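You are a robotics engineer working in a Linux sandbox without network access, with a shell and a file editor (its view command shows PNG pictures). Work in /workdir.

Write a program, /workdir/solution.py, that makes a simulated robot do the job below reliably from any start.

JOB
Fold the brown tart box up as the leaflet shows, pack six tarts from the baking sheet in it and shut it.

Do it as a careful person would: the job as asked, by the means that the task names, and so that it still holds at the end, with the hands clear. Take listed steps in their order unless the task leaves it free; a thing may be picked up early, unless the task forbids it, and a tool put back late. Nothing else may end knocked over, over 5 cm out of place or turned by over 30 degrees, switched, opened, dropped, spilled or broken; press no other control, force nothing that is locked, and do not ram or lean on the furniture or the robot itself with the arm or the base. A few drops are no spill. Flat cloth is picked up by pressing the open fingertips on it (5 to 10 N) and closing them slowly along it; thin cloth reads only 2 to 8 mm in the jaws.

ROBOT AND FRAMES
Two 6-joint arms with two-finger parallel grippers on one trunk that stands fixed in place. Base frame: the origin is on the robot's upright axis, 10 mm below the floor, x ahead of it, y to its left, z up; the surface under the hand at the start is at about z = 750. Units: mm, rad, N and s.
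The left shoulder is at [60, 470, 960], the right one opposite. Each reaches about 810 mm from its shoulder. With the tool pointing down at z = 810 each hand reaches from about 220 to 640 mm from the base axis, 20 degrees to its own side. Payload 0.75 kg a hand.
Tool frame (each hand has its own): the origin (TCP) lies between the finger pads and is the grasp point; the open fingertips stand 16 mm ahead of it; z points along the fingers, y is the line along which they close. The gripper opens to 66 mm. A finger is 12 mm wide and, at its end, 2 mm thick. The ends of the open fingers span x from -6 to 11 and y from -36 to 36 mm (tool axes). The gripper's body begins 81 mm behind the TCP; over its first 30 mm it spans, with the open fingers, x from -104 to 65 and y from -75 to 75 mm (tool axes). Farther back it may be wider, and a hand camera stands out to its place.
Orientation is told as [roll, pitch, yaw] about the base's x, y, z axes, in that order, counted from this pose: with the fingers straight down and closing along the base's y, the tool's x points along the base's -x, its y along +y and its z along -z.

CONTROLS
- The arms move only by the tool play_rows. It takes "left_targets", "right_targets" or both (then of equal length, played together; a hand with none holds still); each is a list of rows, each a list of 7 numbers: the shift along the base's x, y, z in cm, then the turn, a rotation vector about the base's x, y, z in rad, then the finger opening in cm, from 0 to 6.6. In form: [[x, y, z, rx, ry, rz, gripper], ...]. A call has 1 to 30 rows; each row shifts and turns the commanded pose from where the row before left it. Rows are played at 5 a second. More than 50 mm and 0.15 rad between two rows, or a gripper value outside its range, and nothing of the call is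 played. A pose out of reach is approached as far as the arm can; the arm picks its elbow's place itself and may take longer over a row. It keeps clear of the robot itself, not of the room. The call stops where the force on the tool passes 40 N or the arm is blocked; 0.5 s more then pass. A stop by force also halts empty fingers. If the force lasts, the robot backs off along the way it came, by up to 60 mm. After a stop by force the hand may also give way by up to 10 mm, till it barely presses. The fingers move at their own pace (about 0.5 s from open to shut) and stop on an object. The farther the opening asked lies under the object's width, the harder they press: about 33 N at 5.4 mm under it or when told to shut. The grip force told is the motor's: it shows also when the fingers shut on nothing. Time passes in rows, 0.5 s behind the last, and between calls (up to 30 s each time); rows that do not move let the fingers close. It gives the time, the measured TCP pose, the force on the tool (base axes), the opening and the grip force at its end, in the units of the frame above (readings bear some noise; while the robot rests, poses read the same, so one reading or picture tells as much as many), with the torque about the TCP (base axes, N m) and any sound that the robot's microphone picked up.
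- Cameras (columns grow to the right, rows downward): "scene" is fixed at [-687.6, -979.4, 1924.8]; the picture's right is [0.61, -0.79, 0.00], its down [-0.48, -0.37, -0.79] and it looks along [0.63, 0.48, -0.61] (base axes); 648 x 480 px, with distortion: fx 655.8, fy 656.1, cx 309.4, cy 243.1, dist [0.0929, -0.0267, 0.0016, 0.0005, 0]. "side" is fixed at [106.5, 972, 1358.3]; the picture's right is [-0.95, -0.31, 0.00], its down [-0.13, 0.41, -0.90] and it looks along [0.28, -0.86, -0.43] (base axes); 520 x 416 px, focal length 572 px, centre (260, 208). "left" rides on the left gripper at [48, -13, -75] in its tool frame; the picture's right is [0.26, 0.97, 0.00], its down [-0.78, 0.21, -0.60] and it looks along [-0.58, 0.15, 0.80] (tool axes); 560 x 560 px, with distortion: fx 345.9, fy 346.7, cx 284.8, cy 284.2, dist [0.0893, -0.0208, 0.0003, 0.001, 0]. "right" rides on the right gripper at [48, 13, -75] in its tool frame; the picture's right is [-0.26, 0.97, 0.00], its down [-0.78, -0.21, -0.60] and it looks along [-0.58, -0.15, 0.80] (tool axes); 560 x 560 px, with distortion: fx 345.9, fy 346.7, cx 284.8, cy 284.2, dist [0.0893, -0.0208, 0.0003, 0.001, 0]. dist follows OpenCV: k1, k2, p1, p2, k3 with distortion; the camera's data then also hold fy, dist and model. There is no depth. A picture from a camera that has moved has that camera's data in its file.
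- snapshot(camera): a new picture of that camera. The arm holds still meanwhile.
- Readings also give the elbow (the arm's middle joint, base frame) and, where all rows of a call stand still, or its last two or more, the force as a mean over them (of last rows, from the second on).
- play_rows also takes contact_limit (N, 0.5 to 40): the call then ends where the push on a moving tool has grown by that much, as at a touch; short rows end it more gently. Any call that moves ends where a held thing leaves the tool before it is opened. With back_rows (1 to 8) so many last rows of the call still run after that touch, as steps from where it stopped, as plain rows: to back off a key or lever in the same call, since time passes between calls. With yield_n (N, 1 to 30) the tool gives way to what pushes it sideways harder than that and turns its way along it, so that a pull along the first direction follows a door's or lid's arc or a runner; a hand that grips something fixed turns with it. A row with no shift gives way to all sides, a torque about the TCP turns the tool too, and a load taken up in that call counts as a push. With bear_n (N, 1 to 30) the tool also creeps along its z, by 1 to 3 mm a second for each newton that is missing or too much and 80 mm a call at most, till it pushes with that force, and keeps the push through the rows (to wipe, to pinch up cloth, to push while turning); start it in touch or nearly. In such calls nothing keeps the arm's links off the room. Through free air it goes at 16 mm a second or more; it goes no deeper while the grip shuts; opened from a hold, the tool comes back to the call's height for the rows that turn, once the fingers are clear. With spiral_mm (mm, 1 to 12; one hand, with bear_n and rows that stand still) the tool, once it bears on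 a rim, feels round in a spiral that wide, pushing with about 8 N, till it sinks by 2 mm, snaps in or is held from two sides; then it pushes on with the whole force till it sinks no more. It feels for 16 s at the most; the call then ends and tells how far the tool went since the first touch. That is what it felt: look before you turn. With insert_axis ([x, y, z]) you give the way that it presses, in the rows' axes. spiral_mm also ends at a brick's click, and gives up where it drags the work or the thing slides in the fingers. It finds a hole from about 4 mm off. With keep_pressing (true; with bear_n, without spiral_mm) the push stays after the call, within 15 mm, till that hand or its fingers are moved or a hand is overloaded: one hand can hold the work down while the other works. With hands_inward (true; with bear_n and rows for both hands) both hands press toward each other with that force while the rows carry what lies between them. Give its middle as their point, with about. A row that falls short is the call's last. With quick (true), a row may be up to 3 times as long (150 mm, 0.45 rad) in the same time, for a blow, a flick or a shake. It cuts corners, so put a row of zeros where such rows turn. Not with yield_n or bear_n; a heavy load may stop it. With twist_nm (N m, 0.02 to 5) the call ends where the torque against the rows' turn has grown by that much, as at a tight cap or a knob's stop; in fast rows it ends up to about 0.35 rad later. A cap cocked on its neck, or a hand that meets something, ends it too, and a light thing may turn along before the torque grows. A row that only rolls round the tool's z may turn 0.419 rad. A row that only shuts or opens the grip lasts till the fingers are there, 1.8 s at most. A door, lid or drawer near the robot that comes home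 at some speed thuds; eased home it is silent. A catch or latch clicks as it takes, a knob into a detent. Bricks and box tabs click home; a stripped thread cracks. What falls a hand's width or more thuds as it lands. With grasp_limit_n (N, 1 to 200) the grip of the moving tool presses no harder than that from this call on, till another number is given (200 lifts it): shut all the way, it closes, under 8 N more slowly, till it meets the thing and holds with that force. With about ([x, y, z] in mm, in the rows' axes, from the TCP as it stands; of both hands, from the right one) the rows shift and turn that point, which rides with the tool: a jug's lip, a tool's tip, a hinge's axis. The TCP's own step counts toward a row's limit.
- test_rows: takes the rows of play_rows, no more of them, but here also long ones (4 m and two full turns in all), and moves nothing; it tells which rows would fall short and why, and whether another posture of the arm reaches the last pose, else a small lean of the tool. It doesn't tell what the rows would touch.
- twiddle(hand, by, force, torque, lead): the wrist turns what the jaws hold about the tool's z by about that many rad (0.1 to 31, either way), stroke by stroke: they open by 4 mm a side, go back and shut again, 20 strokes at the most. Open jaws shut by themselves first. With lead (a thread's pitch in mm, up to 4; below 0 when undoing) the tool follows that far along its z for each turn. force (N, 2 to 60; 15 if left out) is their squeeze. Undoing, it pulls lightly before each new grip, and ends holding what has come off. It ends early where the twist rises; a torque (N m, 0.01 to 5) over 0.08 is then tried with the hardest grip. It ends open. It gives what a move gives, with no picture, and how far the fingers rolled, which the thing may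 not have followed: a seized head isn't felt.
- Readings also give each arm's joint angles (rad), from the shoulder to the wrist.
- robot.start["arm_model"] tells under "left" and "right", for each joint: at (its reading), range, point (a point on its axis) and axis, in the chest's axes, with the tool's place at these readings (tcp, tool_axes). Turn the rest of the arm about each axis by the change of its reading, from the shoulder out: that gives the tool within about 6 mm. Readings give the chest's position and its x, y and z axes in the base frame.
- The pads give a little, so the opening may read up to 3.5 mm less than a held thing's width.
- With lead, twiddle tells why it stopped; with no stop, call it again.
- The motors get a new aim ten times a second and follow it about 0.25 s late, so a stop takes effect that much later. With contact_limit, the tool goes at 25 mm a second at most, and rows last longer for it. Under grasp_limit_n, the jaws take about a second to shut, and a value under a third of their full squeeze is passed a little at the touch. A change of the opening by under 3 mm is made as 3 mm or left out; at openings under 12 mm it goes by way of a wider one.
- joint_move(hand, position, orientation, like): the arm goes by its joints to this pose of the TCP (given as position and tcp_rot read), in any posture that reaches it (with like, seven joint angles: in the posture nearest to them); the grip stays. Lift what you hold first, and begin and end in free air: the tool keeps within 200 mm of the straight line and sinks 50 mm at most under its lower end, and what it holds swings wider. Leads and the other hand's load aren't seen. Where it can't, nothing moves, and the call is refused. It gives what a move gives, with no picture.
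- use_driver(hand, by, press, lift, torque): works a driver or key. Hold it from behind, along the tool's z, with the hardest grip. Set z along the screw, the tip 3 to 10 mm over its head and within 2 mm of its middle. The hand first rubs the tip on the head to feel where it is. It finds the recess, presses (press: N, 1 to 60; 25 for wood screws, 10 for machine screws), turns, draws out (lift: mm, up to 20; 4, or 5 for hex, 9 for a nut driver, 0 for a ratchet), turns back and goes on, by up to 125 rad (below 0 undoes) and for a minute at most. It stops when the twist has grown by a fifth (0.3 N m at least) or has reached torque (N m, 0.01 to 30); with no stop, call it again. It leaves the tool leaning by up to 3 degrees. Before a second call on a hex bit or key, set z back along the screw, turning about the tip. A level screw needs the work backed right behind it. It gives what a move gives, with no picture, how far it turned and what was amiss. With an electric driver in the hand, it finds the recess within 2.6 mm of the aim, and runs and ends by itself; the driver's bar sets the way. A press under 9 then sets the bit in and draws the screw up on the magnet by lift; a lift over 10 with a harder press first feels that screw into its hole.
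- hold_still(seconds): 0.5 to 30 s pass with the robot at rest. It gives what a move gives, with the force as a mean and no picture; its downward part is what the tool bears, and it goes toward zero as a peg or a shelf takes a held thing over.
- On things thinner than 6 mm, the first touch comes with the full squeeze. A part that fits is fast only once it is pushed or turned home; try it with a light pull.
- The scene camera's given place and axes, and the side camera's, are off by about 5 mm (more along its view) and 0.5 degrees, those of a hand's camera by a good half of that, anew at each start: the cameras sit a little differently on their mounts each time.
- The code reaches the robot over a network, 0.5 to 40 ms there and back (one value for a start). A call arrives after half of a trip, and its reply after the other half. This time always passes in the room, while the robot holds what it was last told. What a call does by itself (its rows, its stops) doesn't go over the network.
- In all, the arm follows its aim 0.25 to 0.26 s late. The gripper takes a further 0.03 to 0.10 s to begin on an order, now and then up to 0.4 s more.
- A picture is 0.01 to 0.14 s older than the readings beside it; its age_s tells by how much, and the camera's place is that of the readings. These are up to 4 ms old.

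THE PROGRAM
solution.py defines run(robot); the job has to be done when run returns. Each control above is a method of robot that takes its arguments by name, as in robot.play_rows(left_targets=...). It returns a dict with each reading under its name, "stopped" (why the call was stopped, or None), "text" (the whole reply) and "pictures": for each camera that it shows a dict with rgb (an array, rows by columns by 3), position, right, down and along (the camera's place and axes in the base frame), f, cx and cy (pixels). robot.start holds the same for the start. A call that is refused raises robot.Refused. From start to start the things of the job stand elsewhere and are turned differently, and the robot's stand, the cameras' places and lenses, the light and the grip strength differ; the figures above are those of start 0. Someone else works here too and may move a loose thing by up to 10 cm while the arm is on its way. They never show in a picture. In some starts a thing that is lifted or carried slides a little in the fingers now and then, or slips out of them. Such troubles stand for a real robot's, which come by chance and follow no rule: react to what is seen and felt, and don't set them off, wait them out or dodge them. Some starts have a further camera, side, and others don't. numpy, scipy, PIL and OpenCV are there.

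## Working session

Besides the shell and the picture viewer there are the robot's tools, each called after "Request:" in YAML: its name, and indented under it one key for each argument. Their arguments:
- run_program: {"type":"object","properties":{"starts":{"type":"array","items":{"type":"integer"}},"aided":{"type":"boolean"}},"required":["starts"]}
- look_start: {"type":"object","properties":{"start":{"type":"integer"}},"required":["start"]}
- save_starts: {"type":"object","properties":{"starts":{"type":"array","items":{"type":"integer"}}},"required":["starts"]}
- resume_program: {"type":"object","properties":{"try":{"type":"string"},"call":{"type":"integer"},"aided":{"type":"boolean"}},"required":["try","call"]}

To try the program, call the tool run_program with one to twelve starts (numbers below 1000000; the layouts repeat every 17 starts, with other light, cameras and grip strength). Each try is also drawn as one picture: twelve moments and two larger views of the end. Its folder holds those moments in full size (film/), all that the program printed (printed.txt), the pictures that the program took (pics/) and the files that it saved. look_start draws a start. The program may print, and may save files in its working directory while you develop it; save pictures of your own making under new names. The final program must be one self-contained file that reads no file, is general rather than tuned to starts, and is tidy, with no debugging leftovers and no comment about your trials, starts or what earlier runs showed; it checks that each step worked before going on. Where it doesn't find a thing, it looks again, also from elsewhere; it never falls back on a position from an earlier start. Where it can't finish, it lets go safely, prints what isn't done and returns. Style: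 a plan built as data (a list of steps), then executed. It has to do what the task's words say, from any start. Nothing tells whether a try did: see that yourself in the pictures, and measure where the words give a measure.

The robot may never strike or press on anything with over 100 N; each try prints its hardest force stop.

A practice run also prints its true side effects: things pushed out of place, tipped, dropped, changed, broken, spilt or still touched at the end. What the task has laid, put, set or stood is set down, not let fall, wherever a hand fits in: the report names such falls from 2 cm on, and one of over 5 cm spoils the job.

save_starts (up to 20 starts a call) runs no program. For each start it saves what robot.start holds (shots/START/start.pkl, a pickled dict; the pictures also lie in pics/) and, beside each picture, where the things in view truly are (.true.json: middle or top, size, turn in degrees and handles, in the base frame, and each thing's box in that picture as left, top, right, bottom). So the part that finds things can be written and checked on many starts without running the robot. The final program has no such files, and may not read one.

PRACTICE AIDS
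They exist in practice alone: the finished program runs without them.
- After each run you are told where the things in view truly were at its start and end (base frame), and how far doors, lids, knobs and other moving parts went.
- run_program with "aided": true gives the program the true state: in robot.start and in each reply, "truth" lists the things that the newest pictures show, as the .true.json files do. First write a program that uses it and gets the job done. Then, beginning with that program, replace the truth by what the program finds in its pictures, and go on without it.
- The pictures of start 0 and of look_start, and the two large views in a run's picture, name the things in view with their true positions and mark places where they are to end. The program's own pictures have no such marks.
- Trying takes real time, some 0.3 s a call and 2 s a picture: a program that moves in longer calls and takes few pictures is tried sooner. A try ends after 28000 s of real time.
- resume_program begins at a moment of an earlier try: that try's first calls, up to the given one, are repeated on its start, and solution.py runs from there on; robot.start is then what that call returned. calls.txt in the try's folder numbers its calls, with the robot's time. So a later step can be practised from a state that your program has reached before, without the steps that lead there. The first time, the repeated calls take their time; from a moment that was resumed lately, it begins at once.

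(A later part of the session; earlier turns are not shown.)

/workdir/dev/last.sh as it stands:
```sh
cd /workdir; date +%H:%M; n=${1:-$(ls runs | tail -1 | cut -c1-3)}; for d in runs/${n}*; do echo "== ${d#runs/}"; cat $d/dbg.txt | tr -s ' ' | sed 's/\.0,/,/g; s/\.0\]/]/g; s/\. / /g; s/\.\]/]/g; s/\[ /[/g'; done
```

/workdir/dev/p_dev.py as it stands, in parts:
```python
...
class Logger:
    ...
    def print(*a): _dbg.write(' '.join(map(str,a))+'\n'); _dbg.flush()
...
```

```bash
cd /workdir; for f in x7 x8 x14 x15 x16 x17 x18; do echo "--- $f"; cat dev/$f.py; done; echo; cat dev/p_dev.py
```

```text
--- x7
def run(robot):
    m=Lab(robot); m.warm(m.R)
    m.fly(m.R,Pose(vec(0,0,150),tool(90),66)); m.look('right')
    carry(m,'far side',410,-215,0)
    fold(m,'near side',0,90,174,57)
    fold(m,'far side',0,90,174,57)
    m.fly(m.R,Pose(vec(0,0,150),tool(90),66)); m.look('right','scene')
--- x8
def run(robot):
    m=Lab(robot); m.warm(m.R)
    for n in ('far front ear','near front ear','far back ear','near back ear'): print('--',n); ear(m,n)
    m.fly(m.R,Pose(vec(0,0,150),tool(90),66)); m.look('right')
    carry(m,'far side',385,-235,0)
    fold3(m,174)
    m.fly(m.R,Pose(vec(0,60,150),tool(0),66)); m.look('right')
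    for i in range(2): stroke(m,vec(0,81.6),90,59.3,0,m.box.angles['front wall'],80,26,press=20,over=max(0,48*cos(m.box.angles['front wall']+m.box.angles['inner wall'])))
    m.fly(m.R,Pose(vec(0,0,150),tool(90),66)); m.look('right')
--- x14
def run(robot):
    m=Lab(robot); m.warm(m.R)
    m.fly(m.R,Pose(vec(0,110,150),tool(0),66)); m.look('right')
    for i in range(2):
        A=m.box.angles; stroke(m,vec(0,132.7),90,54.1,0,A['wall top']+A['inner wall']*.88,80,8)
    for i in range(2):
        A=m.box.angles; stroke(m,vec(0,139.4),90,47.4,0,A['wall top']*1.14+A['inner wall'],70,3)
    draw(m,72,80,134,20)
    draw(m,85,128,178,46)
    m.fly(m.R,Pose(vec(0,60,150),tool(0),66)); m.look('right')
--- x15
def run(robot):
    m=Lab(robot); m.warm(m.R); m.warm(m.L); a,b=m.L,m.R
    m.fly(m.R,Pose(vec(0,60,150),tool(0),66)); m.look('right')
    def L(): return 52.6+6.7*cos(m.box.angles['wall top'])
    def over(): A=m.box.angles; return max(0,48*cos(A['front wall']+A['wall top']+A['inner wall']))
    for i in range(2): stroke(m,vec(0,81.6),90,L(),0,m.box.angles['front wall'],80,26,over=over())
    m.fly(m.R,Pose(vec(0,0,150),tool(90),66)); m.look('right')
    carry(m,'near side',390,-220,0)
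    m.fly(m.R,Pose(vec(0,0,150),tool(90),66)); m.look('right')
    carry(m,'far side',385,-185,0)
    m.fly(m.R,Pose(vec(0,60,150),tool(0),66)); m.look('right'); x=-78
    m.fly(a,cap(x-20,200,190,60))
    k,t=stroke(m,vec(12,81.6),90,L(),0,m.box.angles['front wall'],88,24,press=20,stay=True); m.look('left')
    m.go(a,cap(x,56,115,60),cap(x,56,75,60),speed=12,tag='over')
    for z in (58,48): m.go(a,cap(x,56,z,48),speed=4,tag='cap')
    m.look('left','right')
    g=b.goal; s=np.sign(g.R[1,1]); g=replace(g,p=g.p+s*g.R[:,1]*(66-g.gap)/2,gap=66,lever=-s*33); m.glide(b,g,g.up(3),replace(g.up(3),p=g.p+3*Z-70*g.R[:,2]),replace(g.up(3),p=g.p+70*Z-90*g.R[:,2]),speed=10); m.show(b,'off'); x=66; m.look()
    q=straddle(x,(84,85,28),26,50); m.fly(b,q.up(70)); m.look('right','left')
    m.go(b,q.up(5),straddle(x,(84,88,38),26,32),speed=6,tag='on')
    g=a.goal; m.glide(a,replace(g,p=g.p+vec(0,0,15),gap=66),replace(g,p=g.p+vec(-25,60,40),gap=66),replace(g,p=g.p+vec(-50,160,90),gap=66),speed=12); m.show(a,'away')
    for C,r in (((88,90,45),28),((90,90,55),30),((90,90,68),32),((90,90,80),34),((90,90,90),36)):
        m.go(b,straddle(x,C,r),speed=4,tag=str(C))
        if b.force[2]>25: break
    else:
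        for i in range(2):
            m.grip(b,0); m.robot.hold_still(seconds=2); m.show(b,'pinch'); m.glide(b,b.goal.up(0,gap=18)); m.show(b,'ease')
    m.look('left','right'); m.glide(b,b.goal.up(20)); m.grip(b,50); m.show(b,'open'); m.glide(b,b.goal.up(100),speed=15)
    m.look('left','right','scene')
--- x16
def run(robot):
    m=Lab(robot); m.warm(m.R); m.warm(m.L); a,b=m.L,m.R; x=60
    upright(m,54)
    def S(C,r,t,extra=0):
        p=straddle(x,C,r,tilt=t); return straddle(x,C,r,p.gap+max(0,sin(t-5.5))*(50-p.p[2])+extra,tilt=t)
    for C,r,t in (((88,90,45),30,4),((90,92,55),37,10),((90,95,63),42,12),((90,88,76),42,12),((90,80,91),42,11),((90,70,110),42,9)):
        m.go(b,S(C,r,t),speed=4,tag=str(C))
        if b.force[2]>25: break
    else:
        for i in range(2):
            m.grip(b,0); m.robot.hold_still(seconds=2); m.show(b,'pinch'); m.glide(b,b.goal.up(0,gap=b.gap+7)); m.show(b,'ease')
    m.look('left','right'); m.glide(b,b.goal.up(25)); m.grip(b,50); m.show(b,'open'); m.glide(b,b.goal.up(100),speed=15)
    m.look('left','right','scene')
--- x17
def run(robot):
    m=Lab(robot); m.warm(m.R); m.warm(m.L); a,b=m.L,m.R
    m.fly(m.R,Pose(vec(0,0,150),tool(90),66)); m.look('right')
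    carry(m,'near side',390,-60,0)
    fold(m,'far wing',0,90,168,48); fold(m,'near wing',0,90,168,48)
    m.fly(m.R,Pose(vec(0,-150,170),tool(0),66)); m.look('right')
    raise_back(m); shut(m)
--- x18
def run(robot):
    m=Lab(robot); m.warm(m.R); m.warm(m.L); a,b=m.L,m.R
    m.look('scene'); shut(m,True)



# ---------------------------------------------------------------- DEV ONLY
import os, pickle, time
np.set_printoptions(precision=2, suppress=True, linewidth=200)
class Logger:
    def __init__(s,robot):
        s._r=robot; s.start=robot.start; s.Refused=robot.Refused; s._f=open('log.pkl','wb'); s.n=0; s.truth={}; s._put('start',{},robot.start)
    def _put(s,name,kw,o):
        for t in o.get('truth',[]): s.truth[short(t['name'])]=t
        for l in o['text'].split('\n') if name not in ('start','snapshot') else []:
            if not l.startswith(('left_','right_','clock','chest','right joints','left joints','stops so')): print(f'#{s.n} TEXT',l[:150])
        e={k:v for k,v in o.items() if k!='pictures'}
        e['pictures']={c:{**p,'rgb':cv2.imencode('.png',p['rgb'])[1]} for c,p in o.get('pictures',{}).items()}
        pickle.dump((name,kw,e),s._f); s._f.flush()
    def __getattr__(s,name):
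        def f(**kw):
            s.n+=1
            o=getattr(s._r,name)(**kw); s._put(name,kw,o); return o
        return f
    def state(s):
        if 'floor' not in s.truth: return ''
        b=s.truth['floor']; now={k:round(t['now']) for k,t in s.truth.items() if 'now' in t}; now['box']=(*b['centre'],round((b['yaw'])%360-180),b['tilt']); old=s.__dict__.get('old',{}); s.old=now
        return ' '.join(f"{ {'front wall':'c1','wall top':'c2','inner wall':'c3','back wall':'c4'}.get(k) or (''.join(w[0] for w in k.split()).upper() if ' ' in k else k)}={v}" for k,v in now.items() if old.get(k,0)!=v).replace('FW=','FW=')
def short(n):
    if not n.startswith('brown'): return n
    return n[15:].replace('left','far').replace('right','near').replace('lid ','') or 'floor'
_dbg=open('dbg.txt','w') if os.path.exists('printed.txt') else None
if _dbg:
    def print(*a): _dbg.write(' '.join(map(str,a))+'\n'); _dbg.flush()
def true_box(T,z):
    b=T['floor']; box=Box(vec(*b['centre'][:2],z),b['yaw']%360-180)
    for k in PANELS: box.angles[k]=T.get(k,{}).get('now',0.0)
    return box
class Lab(Mover):
    def __init__(s,robot):
        super().__init__(Logger(robot)); s.L,s.R=s.arms['left'],s.arms['right']
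        for a in s.arms.values(): c=np.array(CAL[KEY][a.name]); a.offsets,a.shift=c[:6],c[6:9]; s.anchor(a)
        s.look()
    def look(s,*cams):
        for c in cams: s.robot.snapshot(camera=c)
        s.box=true_box(s.robot.truth,TZ)
        if cams: print(f'#{s.robot.n} look',s.robot.state())
    def warm(s,a):
        for p,y,t in (((380,-250,200),0,10),((450,-380,140),30,25),((330,-180,230),-20,0),((360,-300,180),10,15)):
            s.swing(a,Pose(vec(p[0],p[1]*a.side,TZ+p[2]),tool(y*a.side,t,90*a.side),66))
    def go(s,a,*poses,tag='',**k):
        try: s.glide(a,*[s.box.place(p) for p in poses],**k)
        except Stopped: s.show(a,f'{tag} STOPPED'); s.look('left','right'); raise SystemExit
        if tag is not None: s.show(a,tag)
        if np.linalg.norm(a.tips().p-a.goal.p)>22 and os.getcwd()!='/tmp/dry': s.look('left','right'); raise SystemExit
    def fly(s,a,pose,q=None):
        if not a.anchored: s.anchor(a)
        s.swing(a,s.box.place(pose),q)
    def show(s,a,tag=''):
        t=a.tips(); R=turn(Z,s.box.yaw)
        print(f"#{s.robot.n} {a.name[0]} {tag}",s.box.local(t.p).round(1),'e',((t.p-a.goal.p)@R).round(1),'F',(a.force@R).round(),f'g {a.gap}/{a.goal.gap:.0f} {a.grip}',s.robot.state())
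```

View /workdir/pics/a.jpg

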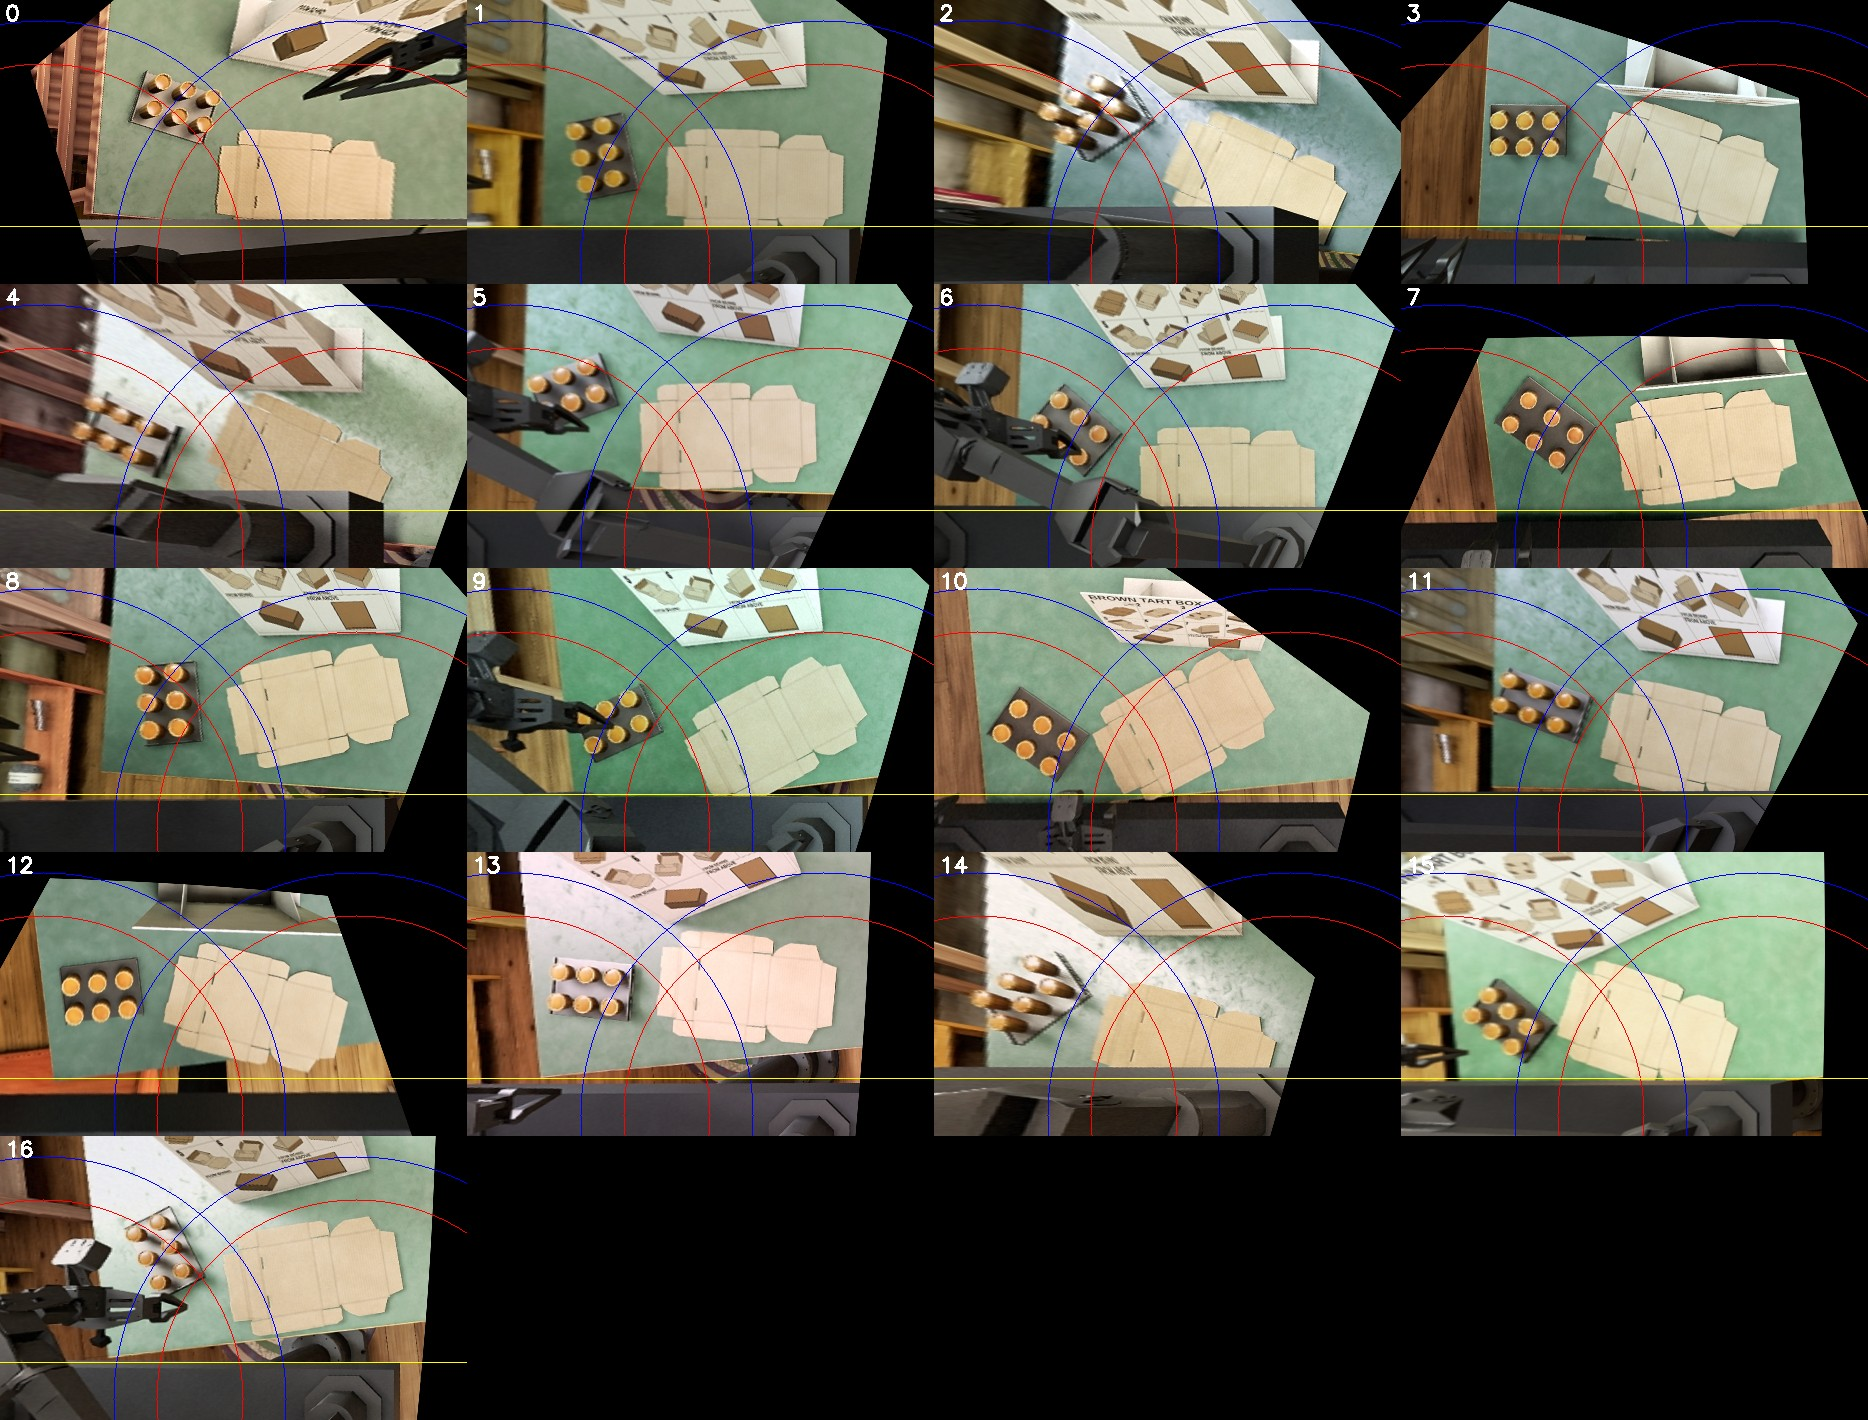

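```bash
cd /workdir; ls pics; cat dev/lp.py dev/dry.py dev/t1.py dev/t3.py; ls runs | tail -30; ls runs/055*/ runs/055*/film; nproc; python3 -c "import sys; print(sys.version)"
```

```text
a.jpg
b.jpg
e1.png
e2.png
m_left0.png
m_left1.png
m_right0.png
m_right1.png
m_scene0.png
m_scene1.png
m_side0.png
m_side1.png
"""montage of logged pictures: lp.py out cols size run:call ..."""
import sys; sys.path.insert(0,'/workdir/dev')
from cam import *
from functools import lru_cache
@lru_cache(3)
def log(r): return readlog(glob.glob(f'/workdir/runs/{r}*')[0].split('/')[-1])
def get(a):
    r,i=a.split(':'); n,kw,o=log(r)[int(i)]; return pic(o['pictures'][kw['camera']])
def sheet(ims,cols,size,f,labels=()):
    ims=[cv2.resize(np.ascontiguousarray(i[...,::-1]),(size,size),interpolation=cv2.INTER_AREA) for i in ims]
    for i,l in zip(ims,labels): cv2.putText(i,str(l),(3,14),0,.5,(0,0,0),3); cv2.putText(i,str(l),(3,14),0,.5,(255,255,255),1)
    ims+=[ims[0]*0]*(-len(ims)%cols); cv2.imwrite(f,np.vstack([np.hstack(ims[i:i+cols]) for i in range(0,len(ims),cols)]))
if __name__=='__main__': sheet([get(a)['rgb'] for a in sys.argv[4:]],int(sys.argv[2]),int(sys.argv[3]),sys.argv[1],sys.argv[4:])
"""dry run of solution.py on an ideal robot with the truth of a saved start: catches reach errors and near hands"""
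import sys,pickle,os,runpy,numpy as np
sys.path.insert(0,'/workdir/dev')
from cam import truth
from scipy.spatial.transform import Rotation as Rot
from scipy.spatial import cKDTree
R0=np.diag([-1.,1,-1])
def box(x,y,z,d=10):
    g=[np.linspace(a,b,int(abs(b-a)/d)+2) for a,b in (x,y,z)]; return np.stack(np.meshgrid(*g),-1).reshape(-1,3)
BODY=np.r_[box((-30,30),(-75,75),(-135,-81)),box((-106,-30),(-22,22),(-135,-88)),box((30,65),(-25,25),(-95,-68)),box((-30,30),(-32,32),(-230,-135))]
def TR(n):
    if len(sys.argv)<3: return truth(n)
    from cam import readlog
    T={}
    for _,_,o in readlog(sys.argv[2])[:int(sys.argv[3])+1 if len(sys.argv)>3 else None]:
        for t in o.get('truth',[]): T[t['name']]=t
    if 'BOX' in os.environ: b=T['brown tart box']; x,y,w=map(float,os.environ['BOX'].split(',')); b['centre']=[x,y,742]; b['yaw']=180+w
    return list(T.values())
class Fake:
    class Refused(Exception): pass
    def __init__(s,n):
        s.start=pickle.load(open(f'/workdir/shots/{n}/start.pkl','rb')); s.start["truth"]=TR(n); s.n=0; s.t=0; s.slab=s.sing=1e9
        s.p={h:[np.array(s.start[h+'_position']),Rot.from_euler('xyz',s.start[h+'_tcp_rot']).as_matrix()@R0,66] for h in ('left','right')}
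        s.q={h:np.array(s.start[h+'_joint angles'])[[0,1,3,4,5,6]] for h in s.p}
    def out(s):
        o=dict(s.start); o['text']=''; o['stopped']=None; s.n+=1; o['clock']=s.t
        for h,(p,R,g) in s.p.items():
            o[h+'_position']=list(p); o[h+'_tcp_rot']=list(Rot.from_matrix(R@R0).as_euler('xyz')); o[h+'_finger_gap']=g; o[h+'_joint angles']=list(np.insert(s.q[h],2,0))
        return o
    def step(s):
        P=[]
        for h,(p,R,g) in s.p.items():
            s.q[h]=M['Arm'](h).joints(p,R,s.q[h]); P.append(p+BODY@R.T); s.slab=min(s.slab,np.maximum(P[-1][:,0]-165,P[-1][:,2]-842).min()); s.sing=min(s.sing,abs(s.q[h][4]))
        d,i=cKDTree(P[0]).query(P[1]); s.where=(BODY[i[d.argmin()]],BODY[d.argmin()]); return d.min()
    def play_rows(s,**k):
        d=s.slab=s.sing=1e9
        for i in range(len(k.get('left_targets') or k['right_targets'])):
            for h in s.p:
                if h+'_targets' in k:
                    r=np.array(k[h+'_targets'][i]); a=s.p[h]; a[0]=a[0]+10*r[:3]; a[1]=Rot.from_rotvec(r[3:6]).as_matrix()@a[1]; a[2]=10*r[6]
                    assert 0<=r[6]<=6.6,r
            d=min(d,s.step()); s.t+=.2
        s.t+=.5
        if d<25: print('call',s.n+1,'hands',round(d),'mm apart',s.where)
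        if s.slab<0 or s.sing<.15: print('call',s.n+1,'slab',round(s.slab),'pitch',round(s.sing,2))
        return s.out()
    def joint_move(s,hand,position,orientation,**k):
        s.p[hand][:2]=np.array(position),Rot.from_euler('xyz',orientation).as_matrix()@R0; s.step(); return s.out()
    def snapshot(s,**k): return s.out()
    def hold_still(s,**k): return s.out()
os.makedirs('/tmp/dry',exist_ok=True); os.chdir('/tmp/dry'); open('printed.txt','w')
M=runpy.run_path('/workdir/solution.py'); f=Fake(int(sys.argv[1])); M['run'](f); print('ok',f.n,'calls',round(f.t),'s')
from S import *
from cal import CAL
rng=np.random.default_rng(0); ims=[];lab=[]
st=pickle.load(open('/workdir/shots/5/start.pkl','rb')); arms={h:Arm(h) for h in HANDS}
for h,a in arms.items(): a.read(st); a.find_mount(st['pictures'][h]); a.errors[:]=CAL[398][h]
for r in sys.argv[1:]:
    T={}
    for i,(n,kw,o) in enumerate(log(r)):
        for t in o.get('truth',[]): T[short(t['name'])]=t
        if n!='snapshot':
            for a in arms.values(): a.read(o)
        elif kw['camera'] in HANDS:
            a=arms[kw['camera']]
            if a.tips().p[2]<860: continue
            v=View(pic(o['pictures'][a.name]),a); B=true_box(T,739); fresh={short(t['name']) for t in o['truth']}
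            b=Box(B.origin+vec(*rng.normal(0,4,2),0),B.yaw+rng.normal(0,1.5),{k:x+rng.normal(0,4)*(x>5) for k,x in B.angles.items()})
            t0=time.time(); f=fit_box(b,[v],{k:6 for k in CREASES if B.angles[k]>5},(20,12,6,3,3)); t0=time.time()-t0
            print(r,i,(f.origin-B.origin)[:2].round(1),round(f.yaw-B.yaw,1),np.round(agreement(f,[v])),' '.join(f'{abbr(k)}={B.angles[k]:.0f}{f.angles[k]-B.angles[k]:+.0f}(%.0f/%.0f)'%agreement(f,[v],k) for k in CREASES if B.angles[k]>5 and agreement(f,[v],k)[1]>2),round(t0,2))
            ims.append(draw(v,f)); lab.append(f'{r}:{i}')
sheet(ims[::max(1,len(ims)//6)][:6],3,500,'/tmp/m.jpg',lab[::max(1,len(ims)//6)])
from S import *
ims=[];crops=[]
for d in SURVEYS:
    arms,V,box=surveyed(d); r=Room(box.origin[2]); r.chart(V,box); pickle.dump((r.level,r.from_leaflet,r.from_sheet,r.from_edge),open(f'/tmp/room_{d}.pkl','wb'))
    im=np.dstack([r.from_leaflet<0,r.from_edge>0,r.from_sheet<0]).astype(np.uint8)*200; ims.append(cv2.resize(im[::-1,::-1][:170],(200,103)))
    t=[t for t in V[15].truth+V[16].truth+V[17].truth if t['name']=='tart'][0]; P=vec(*t['centre']); c=[]
    ok=sorted([v for v in V if v.sample((P+35*np.array([X,Y,-X,-Y]))[None])[0].all() and np.linalg.norm(v.eye-P)<480],key=lambda v:unit(v.eye-P)[2])
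    for v in (ok[-1],ok[0]): c.append(cv2.resize(cv2.getRectSubPix(v.lens['rgb'],(80,80),tuple(v.project(P))),(200,200),interpolation=cv2.INTER_CUBIC)[...,::-1])
    crops.append(np.vstack(c))
cv2.imwrite('/tmp/m.jpg',np.vstack([np.hstack(ims),np.hstack(crops)]))
039_start5
040_start12
040_start13
040_start7
041_start5
042_start5
043_start5
044_start5
045_start5
046_start5
047_start5
048_start5
049_start5
050_start5
051_start5
052_start5
053_start5
054_start5
055_start5
056_start6
057_start6
058_start0
058_start10
058_start13
058_start15
058_start16
058_start2
058_start4
058_start8
058_start9
runs/055_start5/:
calls.txt
dbg.txt
film
film.png
log.pkl
pics
printed.txt
solution.py

runs/055_start5/film:
00_1220s.png
01_1220s.png
02_1220s.png
03_1220s.png
04_1244s.png
05_1244s.png
06_1331s.png
07_1331s.png
08_1331s.png
09_1331s.png
10_1331s.png
11_1331s.png
2
3.13.15 (main, Aug  5 2026, 12:25:43) [GCC 15.3.0]
```

```bash
cd /workdir; sh dev/last.sh 042 | grep -v TEXT | sed 's/ e \[[^]]*\]//; s/ F \[[^]]*\]//' | cut -c1-110; sh dev/last.sh 043 | grep -v TEXT | sed 's/ e \[[^]]*\]//; s/ F \[[^]]*\]//' | cut -c1-120 | head -32; sh dev/last.sh 047 | cut -c1-150; cat runs/058_start0/dbg.txt runs/058_start0/printed.txt | tail -8; ls shots
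```

```text
11:42
== 042_start5
#8 look FFE=78 NFE=85 FS=85 NS=75 FBE=81 NBE=81 FW=68 flap=67 NW=71 box=(387, -235, 742, -1, 0)
#11 r down 6 [-0.2 158.5 2.2] g 65.3/66 0.0 
#13 r [48 41] [-1.3 148.4 21.7] g 54.6/46 6.4 c2=31 c3=14 box=(389, -238, 742, 1, 0)
#15 r free [0.3 160 78.9] g 65.5/66 0.1 c2=12 c3=-1 box=(389, -240, 742, 1, 0)
#18 r down 8 [0.6 155.7 2.4] g 61.1/61 0.0 box=(389, -241, 742, 1, 0)
#20 r [59 40] [-0.9 145.3 19.9] g 52.7/44 4.7 c2=42 c3=13 box=(392, -246, 742, 2, 0)
#22 r free [0.8 159.4 78 ] g 64.9/66 0.1 c2=19 c3=-1 box=(391, -247, 742, 2, 0)
#25 r down 3 [1.1 160.6 3.4] g 46.8/47 0.6 c2=16 c3=0 box=(391, -248, 742, 2, 0)
#27 r [69 43] [1.1 151.1 21.3] g 45.8/35 5.8 c2=38 c3=25 box=(393, -249, 742, 3, 0)
#29 r free [-0.3 171.3 77.8] g 65.9/66 0.0 c2=16 c3=9
#32 r down 3 [0.1 158.9 3.2] g 44.1/44 0.4 c2=15 box=(393, -250, 742, 3, 0)
#34 r [75 43] [-0.5 149.7 19.6] g 42.0/32 8.9 c2=35 c3=36 box=(394, -251, 742, 4, 0)
#36 r free [-0.5 170.8 77.4] g 65.9/66 0.0 c2=16 c3=18
#39 r down 20 [0.6 144.5 2 ] g 65.9/64 0.1 
#40 r [52 7] [-0.3 142.6 6.5] g 58.8/58 0.1 c2=27 c3=22 box=(395, -252, 742, 4, 0)
#41 r [76 20] [-1.2 135.3 11 ] g 48.5/50 0.1 c2=41 c3=33 box=(395, -253, 742, 4, 0)
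#42 r [99 31] [-1.7 129.3 13.2] g 39.3/38 0.0 c2=54 c3=41
#43 r [122 42] [-1.3 121.5 11.7] g 24.1/26 0.1 c2=74 c3=46
#44 r [134 47] [-1.3 119 10.6] g 19.3/20 0.0 c2=88 c3=41
#46 r free [-1 145.1 77.4] g 65.7/66 0.0 c2=48 c3=22 box=(394, -255, 742, 4, 0)
#49 r down 46 [0.6 117.3 1.8] g 62.6/63 0.1 
#50 r [87 5] [-0.7 115.4 4.9] g 55.9/54 0.0 c2=57 c3=23 box=(394, -257, 742, 4, 0)
#51 r [110 15] [-1.7 110.1 9.1] g 50.6/50 0.1 c2=68 c3=28 box=(395, -259, 742, 5, 0)
#52 r [132 26] [-1.9 103.4 12.4] g 41.6/42 0.1 c1=1 c2=88 c3=33 box=(395, -260, 742, 5, 0)
#53 r [155 37] [-1.6 95.9 11.5] g 27.5/29 0.0 FFE=86 NFE=86 c1=0 c2=115 c3=36
#54 r [178 47] [-1.3 87.9 7.9] g 11.3/9 11.9 FFE=98 NFE=97 c2=144 c3=25
#56 r free [-1.3 119.6 77.7] g 65.5/66 0.1 FFE=79 NFE=86 c2=83 c3=22 box=(394, -263, 742, 4, 0)
#58 look 
11:42
== 043_start5
#12 look c3=22 NFE=86 FFE=79 c2=83 FS=85 NS=75 NBE=81 FBE=81 FW=67 flap=67 NW=71 box=(394, -263, 742, 4, 0)
#15 r down 7 [-1.3 108.4 1.7] g 65.1/66 0.0 
#17 r [48 40] [-3.7 94.7 19.7] g 49.6/46 8.1 c3=19 NFE=95 FFE=81 c1=39 c2=94 box=(397, -269, 742, 7, 0)
#19 r free [0.6 109.3 80.2] g 65.5/66 0.0 NFE=86 FFE=79 c1=17 c2=83 box=(397, -271, 742, 7, 0)
#22 r down 15 [0.3 99.5 2.1] g 65.1/66 0.1 
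#24 r [77 45] [-2.4 84.4 20.9] g 48.5/46 5.3 NFE=109 FFE=93 c1=73 c2=75 FS=82 NS=76 box=(399, -276, 742, 9, 0)
#26 r free [-0.4 101.3 78.4] g 65.9/66 0.0 NFE=86 FFE=79 c1=38
#28 look 
#30 r at [-105.4 2.4 24.3] g 44.9/45 0.1 
#32 r moved [-107.3 1.2 24.3] g 2.1/0 21.0 NFE=87 NS=90 box=(389, -224, 742, -1, 0)
#34 r off [-105.3 0.4 84.3] g 44.7/45 0.1 NFE=86 NS=83
#36 look 
#38 r at [105.5 -0.2 22.4] g 44.7/45 0.0 
#40 r moved [105 -0.6 22.6] g 2.1/0 20.5 FFE=86 c1=37 FS=90 box=(384, -186, 743, 0, 0)
#42 r off [105.8 0.6 86.3] g 44.7/45 0.1 FFE=82 FS=87 box=(384, -186, 742, 0, 0)
#44 look 
#48 r down 24 [11 90.1 2 ] g 64.9/65 0.0 
#50 r [91 30] [9 77 13.8] g 41.2/42 0.1 NFE=102 FFE=98 c1=88 c2=70 FS=85 NS=84 box=(384, -189, 742, 1, 0)
#51 r [88 45] [8.2 75.7 21.2] g 50.2/53 0.0 NFE=96 FFE=91 c1=86 box=(384, -190, 742, 1, 0)
#52 look 
#53 l over [-77.7 77.2 54.3] g 60.1/60 0.0 
#54 l cap [-75.3 72.3 42.9] g 48.1/48 0.1 
#55 l cap [-75.4 70.8 37.2] g 48.3/48 0.2 c3=23 c2=76 FS=87 NS=87
#57 look 
#58 r off [11.6 20.7 161 ] g 65.9/66 0.0 NFE=94 FFE=89 c1=85 c2=79 NS=88
#61 look c2=80
#62 r on [63.2 75.2 42.1] g 32.3/32 0.8 c3=32 NFE=89 c1=86 c2=90 FS=90 NS=90 box=(385, -186, 742, 2, 0)
#63 l away [-126.3 233.5 120.8] g 65.9/66 0.0 c3=31 c1=87 c2=91
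#64 r (88, 90, 45) [62.5 74 37.5] g 28.3/28 2.0 c3=35 NFE=90 FFE=90 c1=88 c2=97 box=(384, -187, 742, 2, 0)
#65 r (90, 90, 55) [62.5 73.9 32.3] g 26.2/27 2.3 c3=44 c2=98 box=(384, -188, 742, 2, 0)
11:42
== 047_start5
#12 look c3=36 FFE=85 c2=77 c1=51 FS=87 NFE=86 FBE=81 NS=86 NBE=81 FW=67 flap=67 NW=71 box=(386, -185, 742, 2, 0)
#16 r down 26 [14.1 82.6 1.8] e [2.1 -1.1 0.6] F [2 2 11] g 55.6/56 0.1 
#18 r [88 45] [11.2 72.2 22.2] e [-0.8 -3 -1.5] F [4 9 22] g 53.8/55 0.0 c3=34 FFE=92 c2=69 c1=88 FS=86 NFE=93 box=(386, -187, 742, 2, 0)
#19 look 
#20 l over [-78 77.5 56.4] e [-0 0.2 2.6] F [-3 6 4] g 59.8/60 0.2 box=(386, -188, 742, 2, 0)
#21 l cap [-77.4 72 44.3] e [0.6 -1 3.3] F [-4 7 4] g 47.9/48 0.0 
#22 l cap [-77.7 71 36.4] e [0.3 -1.9 5.3] F [-4 7 6] g 48.1/48 0.7 c2=70
#24 r off [12.9 15.7 160 ] e [0.8 -1.6 -1.1] F [0 -0 -6] g 65.5/66 0.1 FFE=89 c2=72 c1=84 NFE=89
#27 look 
#28 r on [66 73.3 41 ] e [0 0.2 -0.5] F [13 10 -0] g 32.3/32 0.3 c3=42 c2=83 c1=86 FS=89 NS=89 box=(386, -185, 742, 2, 0)
#29 l away [-123.6 235.9 120.2] e [-1.2 0.2 -0.8] F [3 -7 -5] g 65.7/66 0.1 
#30 r (88, 90, 45) [61.8 70.4 38.4] e [1.8 2.1 3.9] F [11 10 -1] g 29.6/29 0.6 c3=44 FFE=90 c2=90 c1=88 FS=90 NFE=90 NS=90 box=(383, -190, 742, 3, 0)
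#31 r (90, 92, 55) [61.8 69.6 28 ] e [1.8 0.6 3.2] F [12 7 -2] g 29.4/32 2.3 c3=53 c2=96 box=(382, -191, 742, 3, 0)
#32 r (90, 95, 63) [61.3 73 21.1] e [1.3 1 4.5] F [-1 -0 7] g 27.7/29 2.0 c3=62 c2=98 c1=89 box=(382, -190, 742, 3, 0)
#33 r (90, 88, 76) [61.8 73.6 20.6] e [1.8 -0.6 5.2] F [-9 -7 9] g 26.9/25 10.7 c2=97
#34 r (90, 80, 91) [64 73.7 21.1] e [4 -2.9 6.7] F [-11 -9 10] g 23.9/20 19.5 c3=70 FFE=91 c2=90 c1=90 NFE=91 NS=89 box=(383, -188, 742, 2, 0)
#35 r (90, 70, 110) [65.7 76 21.4] e [5.7 -3.5 7.6] F [-12 -10 11] g 18.9/12 24.0 c3=87 FFE=90 c2=78 NFE=90 box=(384, -186, 742, 1, 0)
#37 r pinch [65.1 78.8 20.8] e [5.1 -0.7 7 ] F [-9 -7 8] g 9.9/0 32.9 c3=108 c2=72 box=(383, -188, 742, 1, 0)
#38 TEXT heard: click, click
#38 r ease [61.9 81 15.9] e [1.9 1.5 2.1] F [4 2 2] g 16.6/17 0.1 c3=98 c2=81 box=(383, -188, 742, 2, 0)
#40 r pinch [61 80.6 16.3] e [1 1.1 2.5] F [-8 -5 6] g 9.7/0 33.0 c2=82 box=(383, -187, 742, 2, 0)
#41 r ease [61.4 81.3 15 ] e [1.4 1.8 1.2] F [2 1 1] g 16.2/17 0.0 c3=96 c2=83
#43 look 
#45 r open [62.3 78.5 37.6] e [-0.6 0.1 -1.2] F [3 2 -5] g 50.2/50 0.0 
#49 look 
    self.swing(arm, max(routes)[2], pose)
    ~~~~~~~~~~^^^^^^^^^^^^^^^^^^^^^^^^^^^
  File "solution.py", line 285, in swing
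    self.play(arm, [(q, pose) for q in postures[1:]])
    ~~~~~~~~~^^^^^^^^^^^^^^^^^^^^^^^^^^^^^^^^^^^^^^^^
  File "solution.py", line 265, in play
    raise Stopped(reason)
<run_path>.Stopped: the arm fell short
0
1
10
11
12
13
14
15
16
2
3
4
5
6
7
8
9
```

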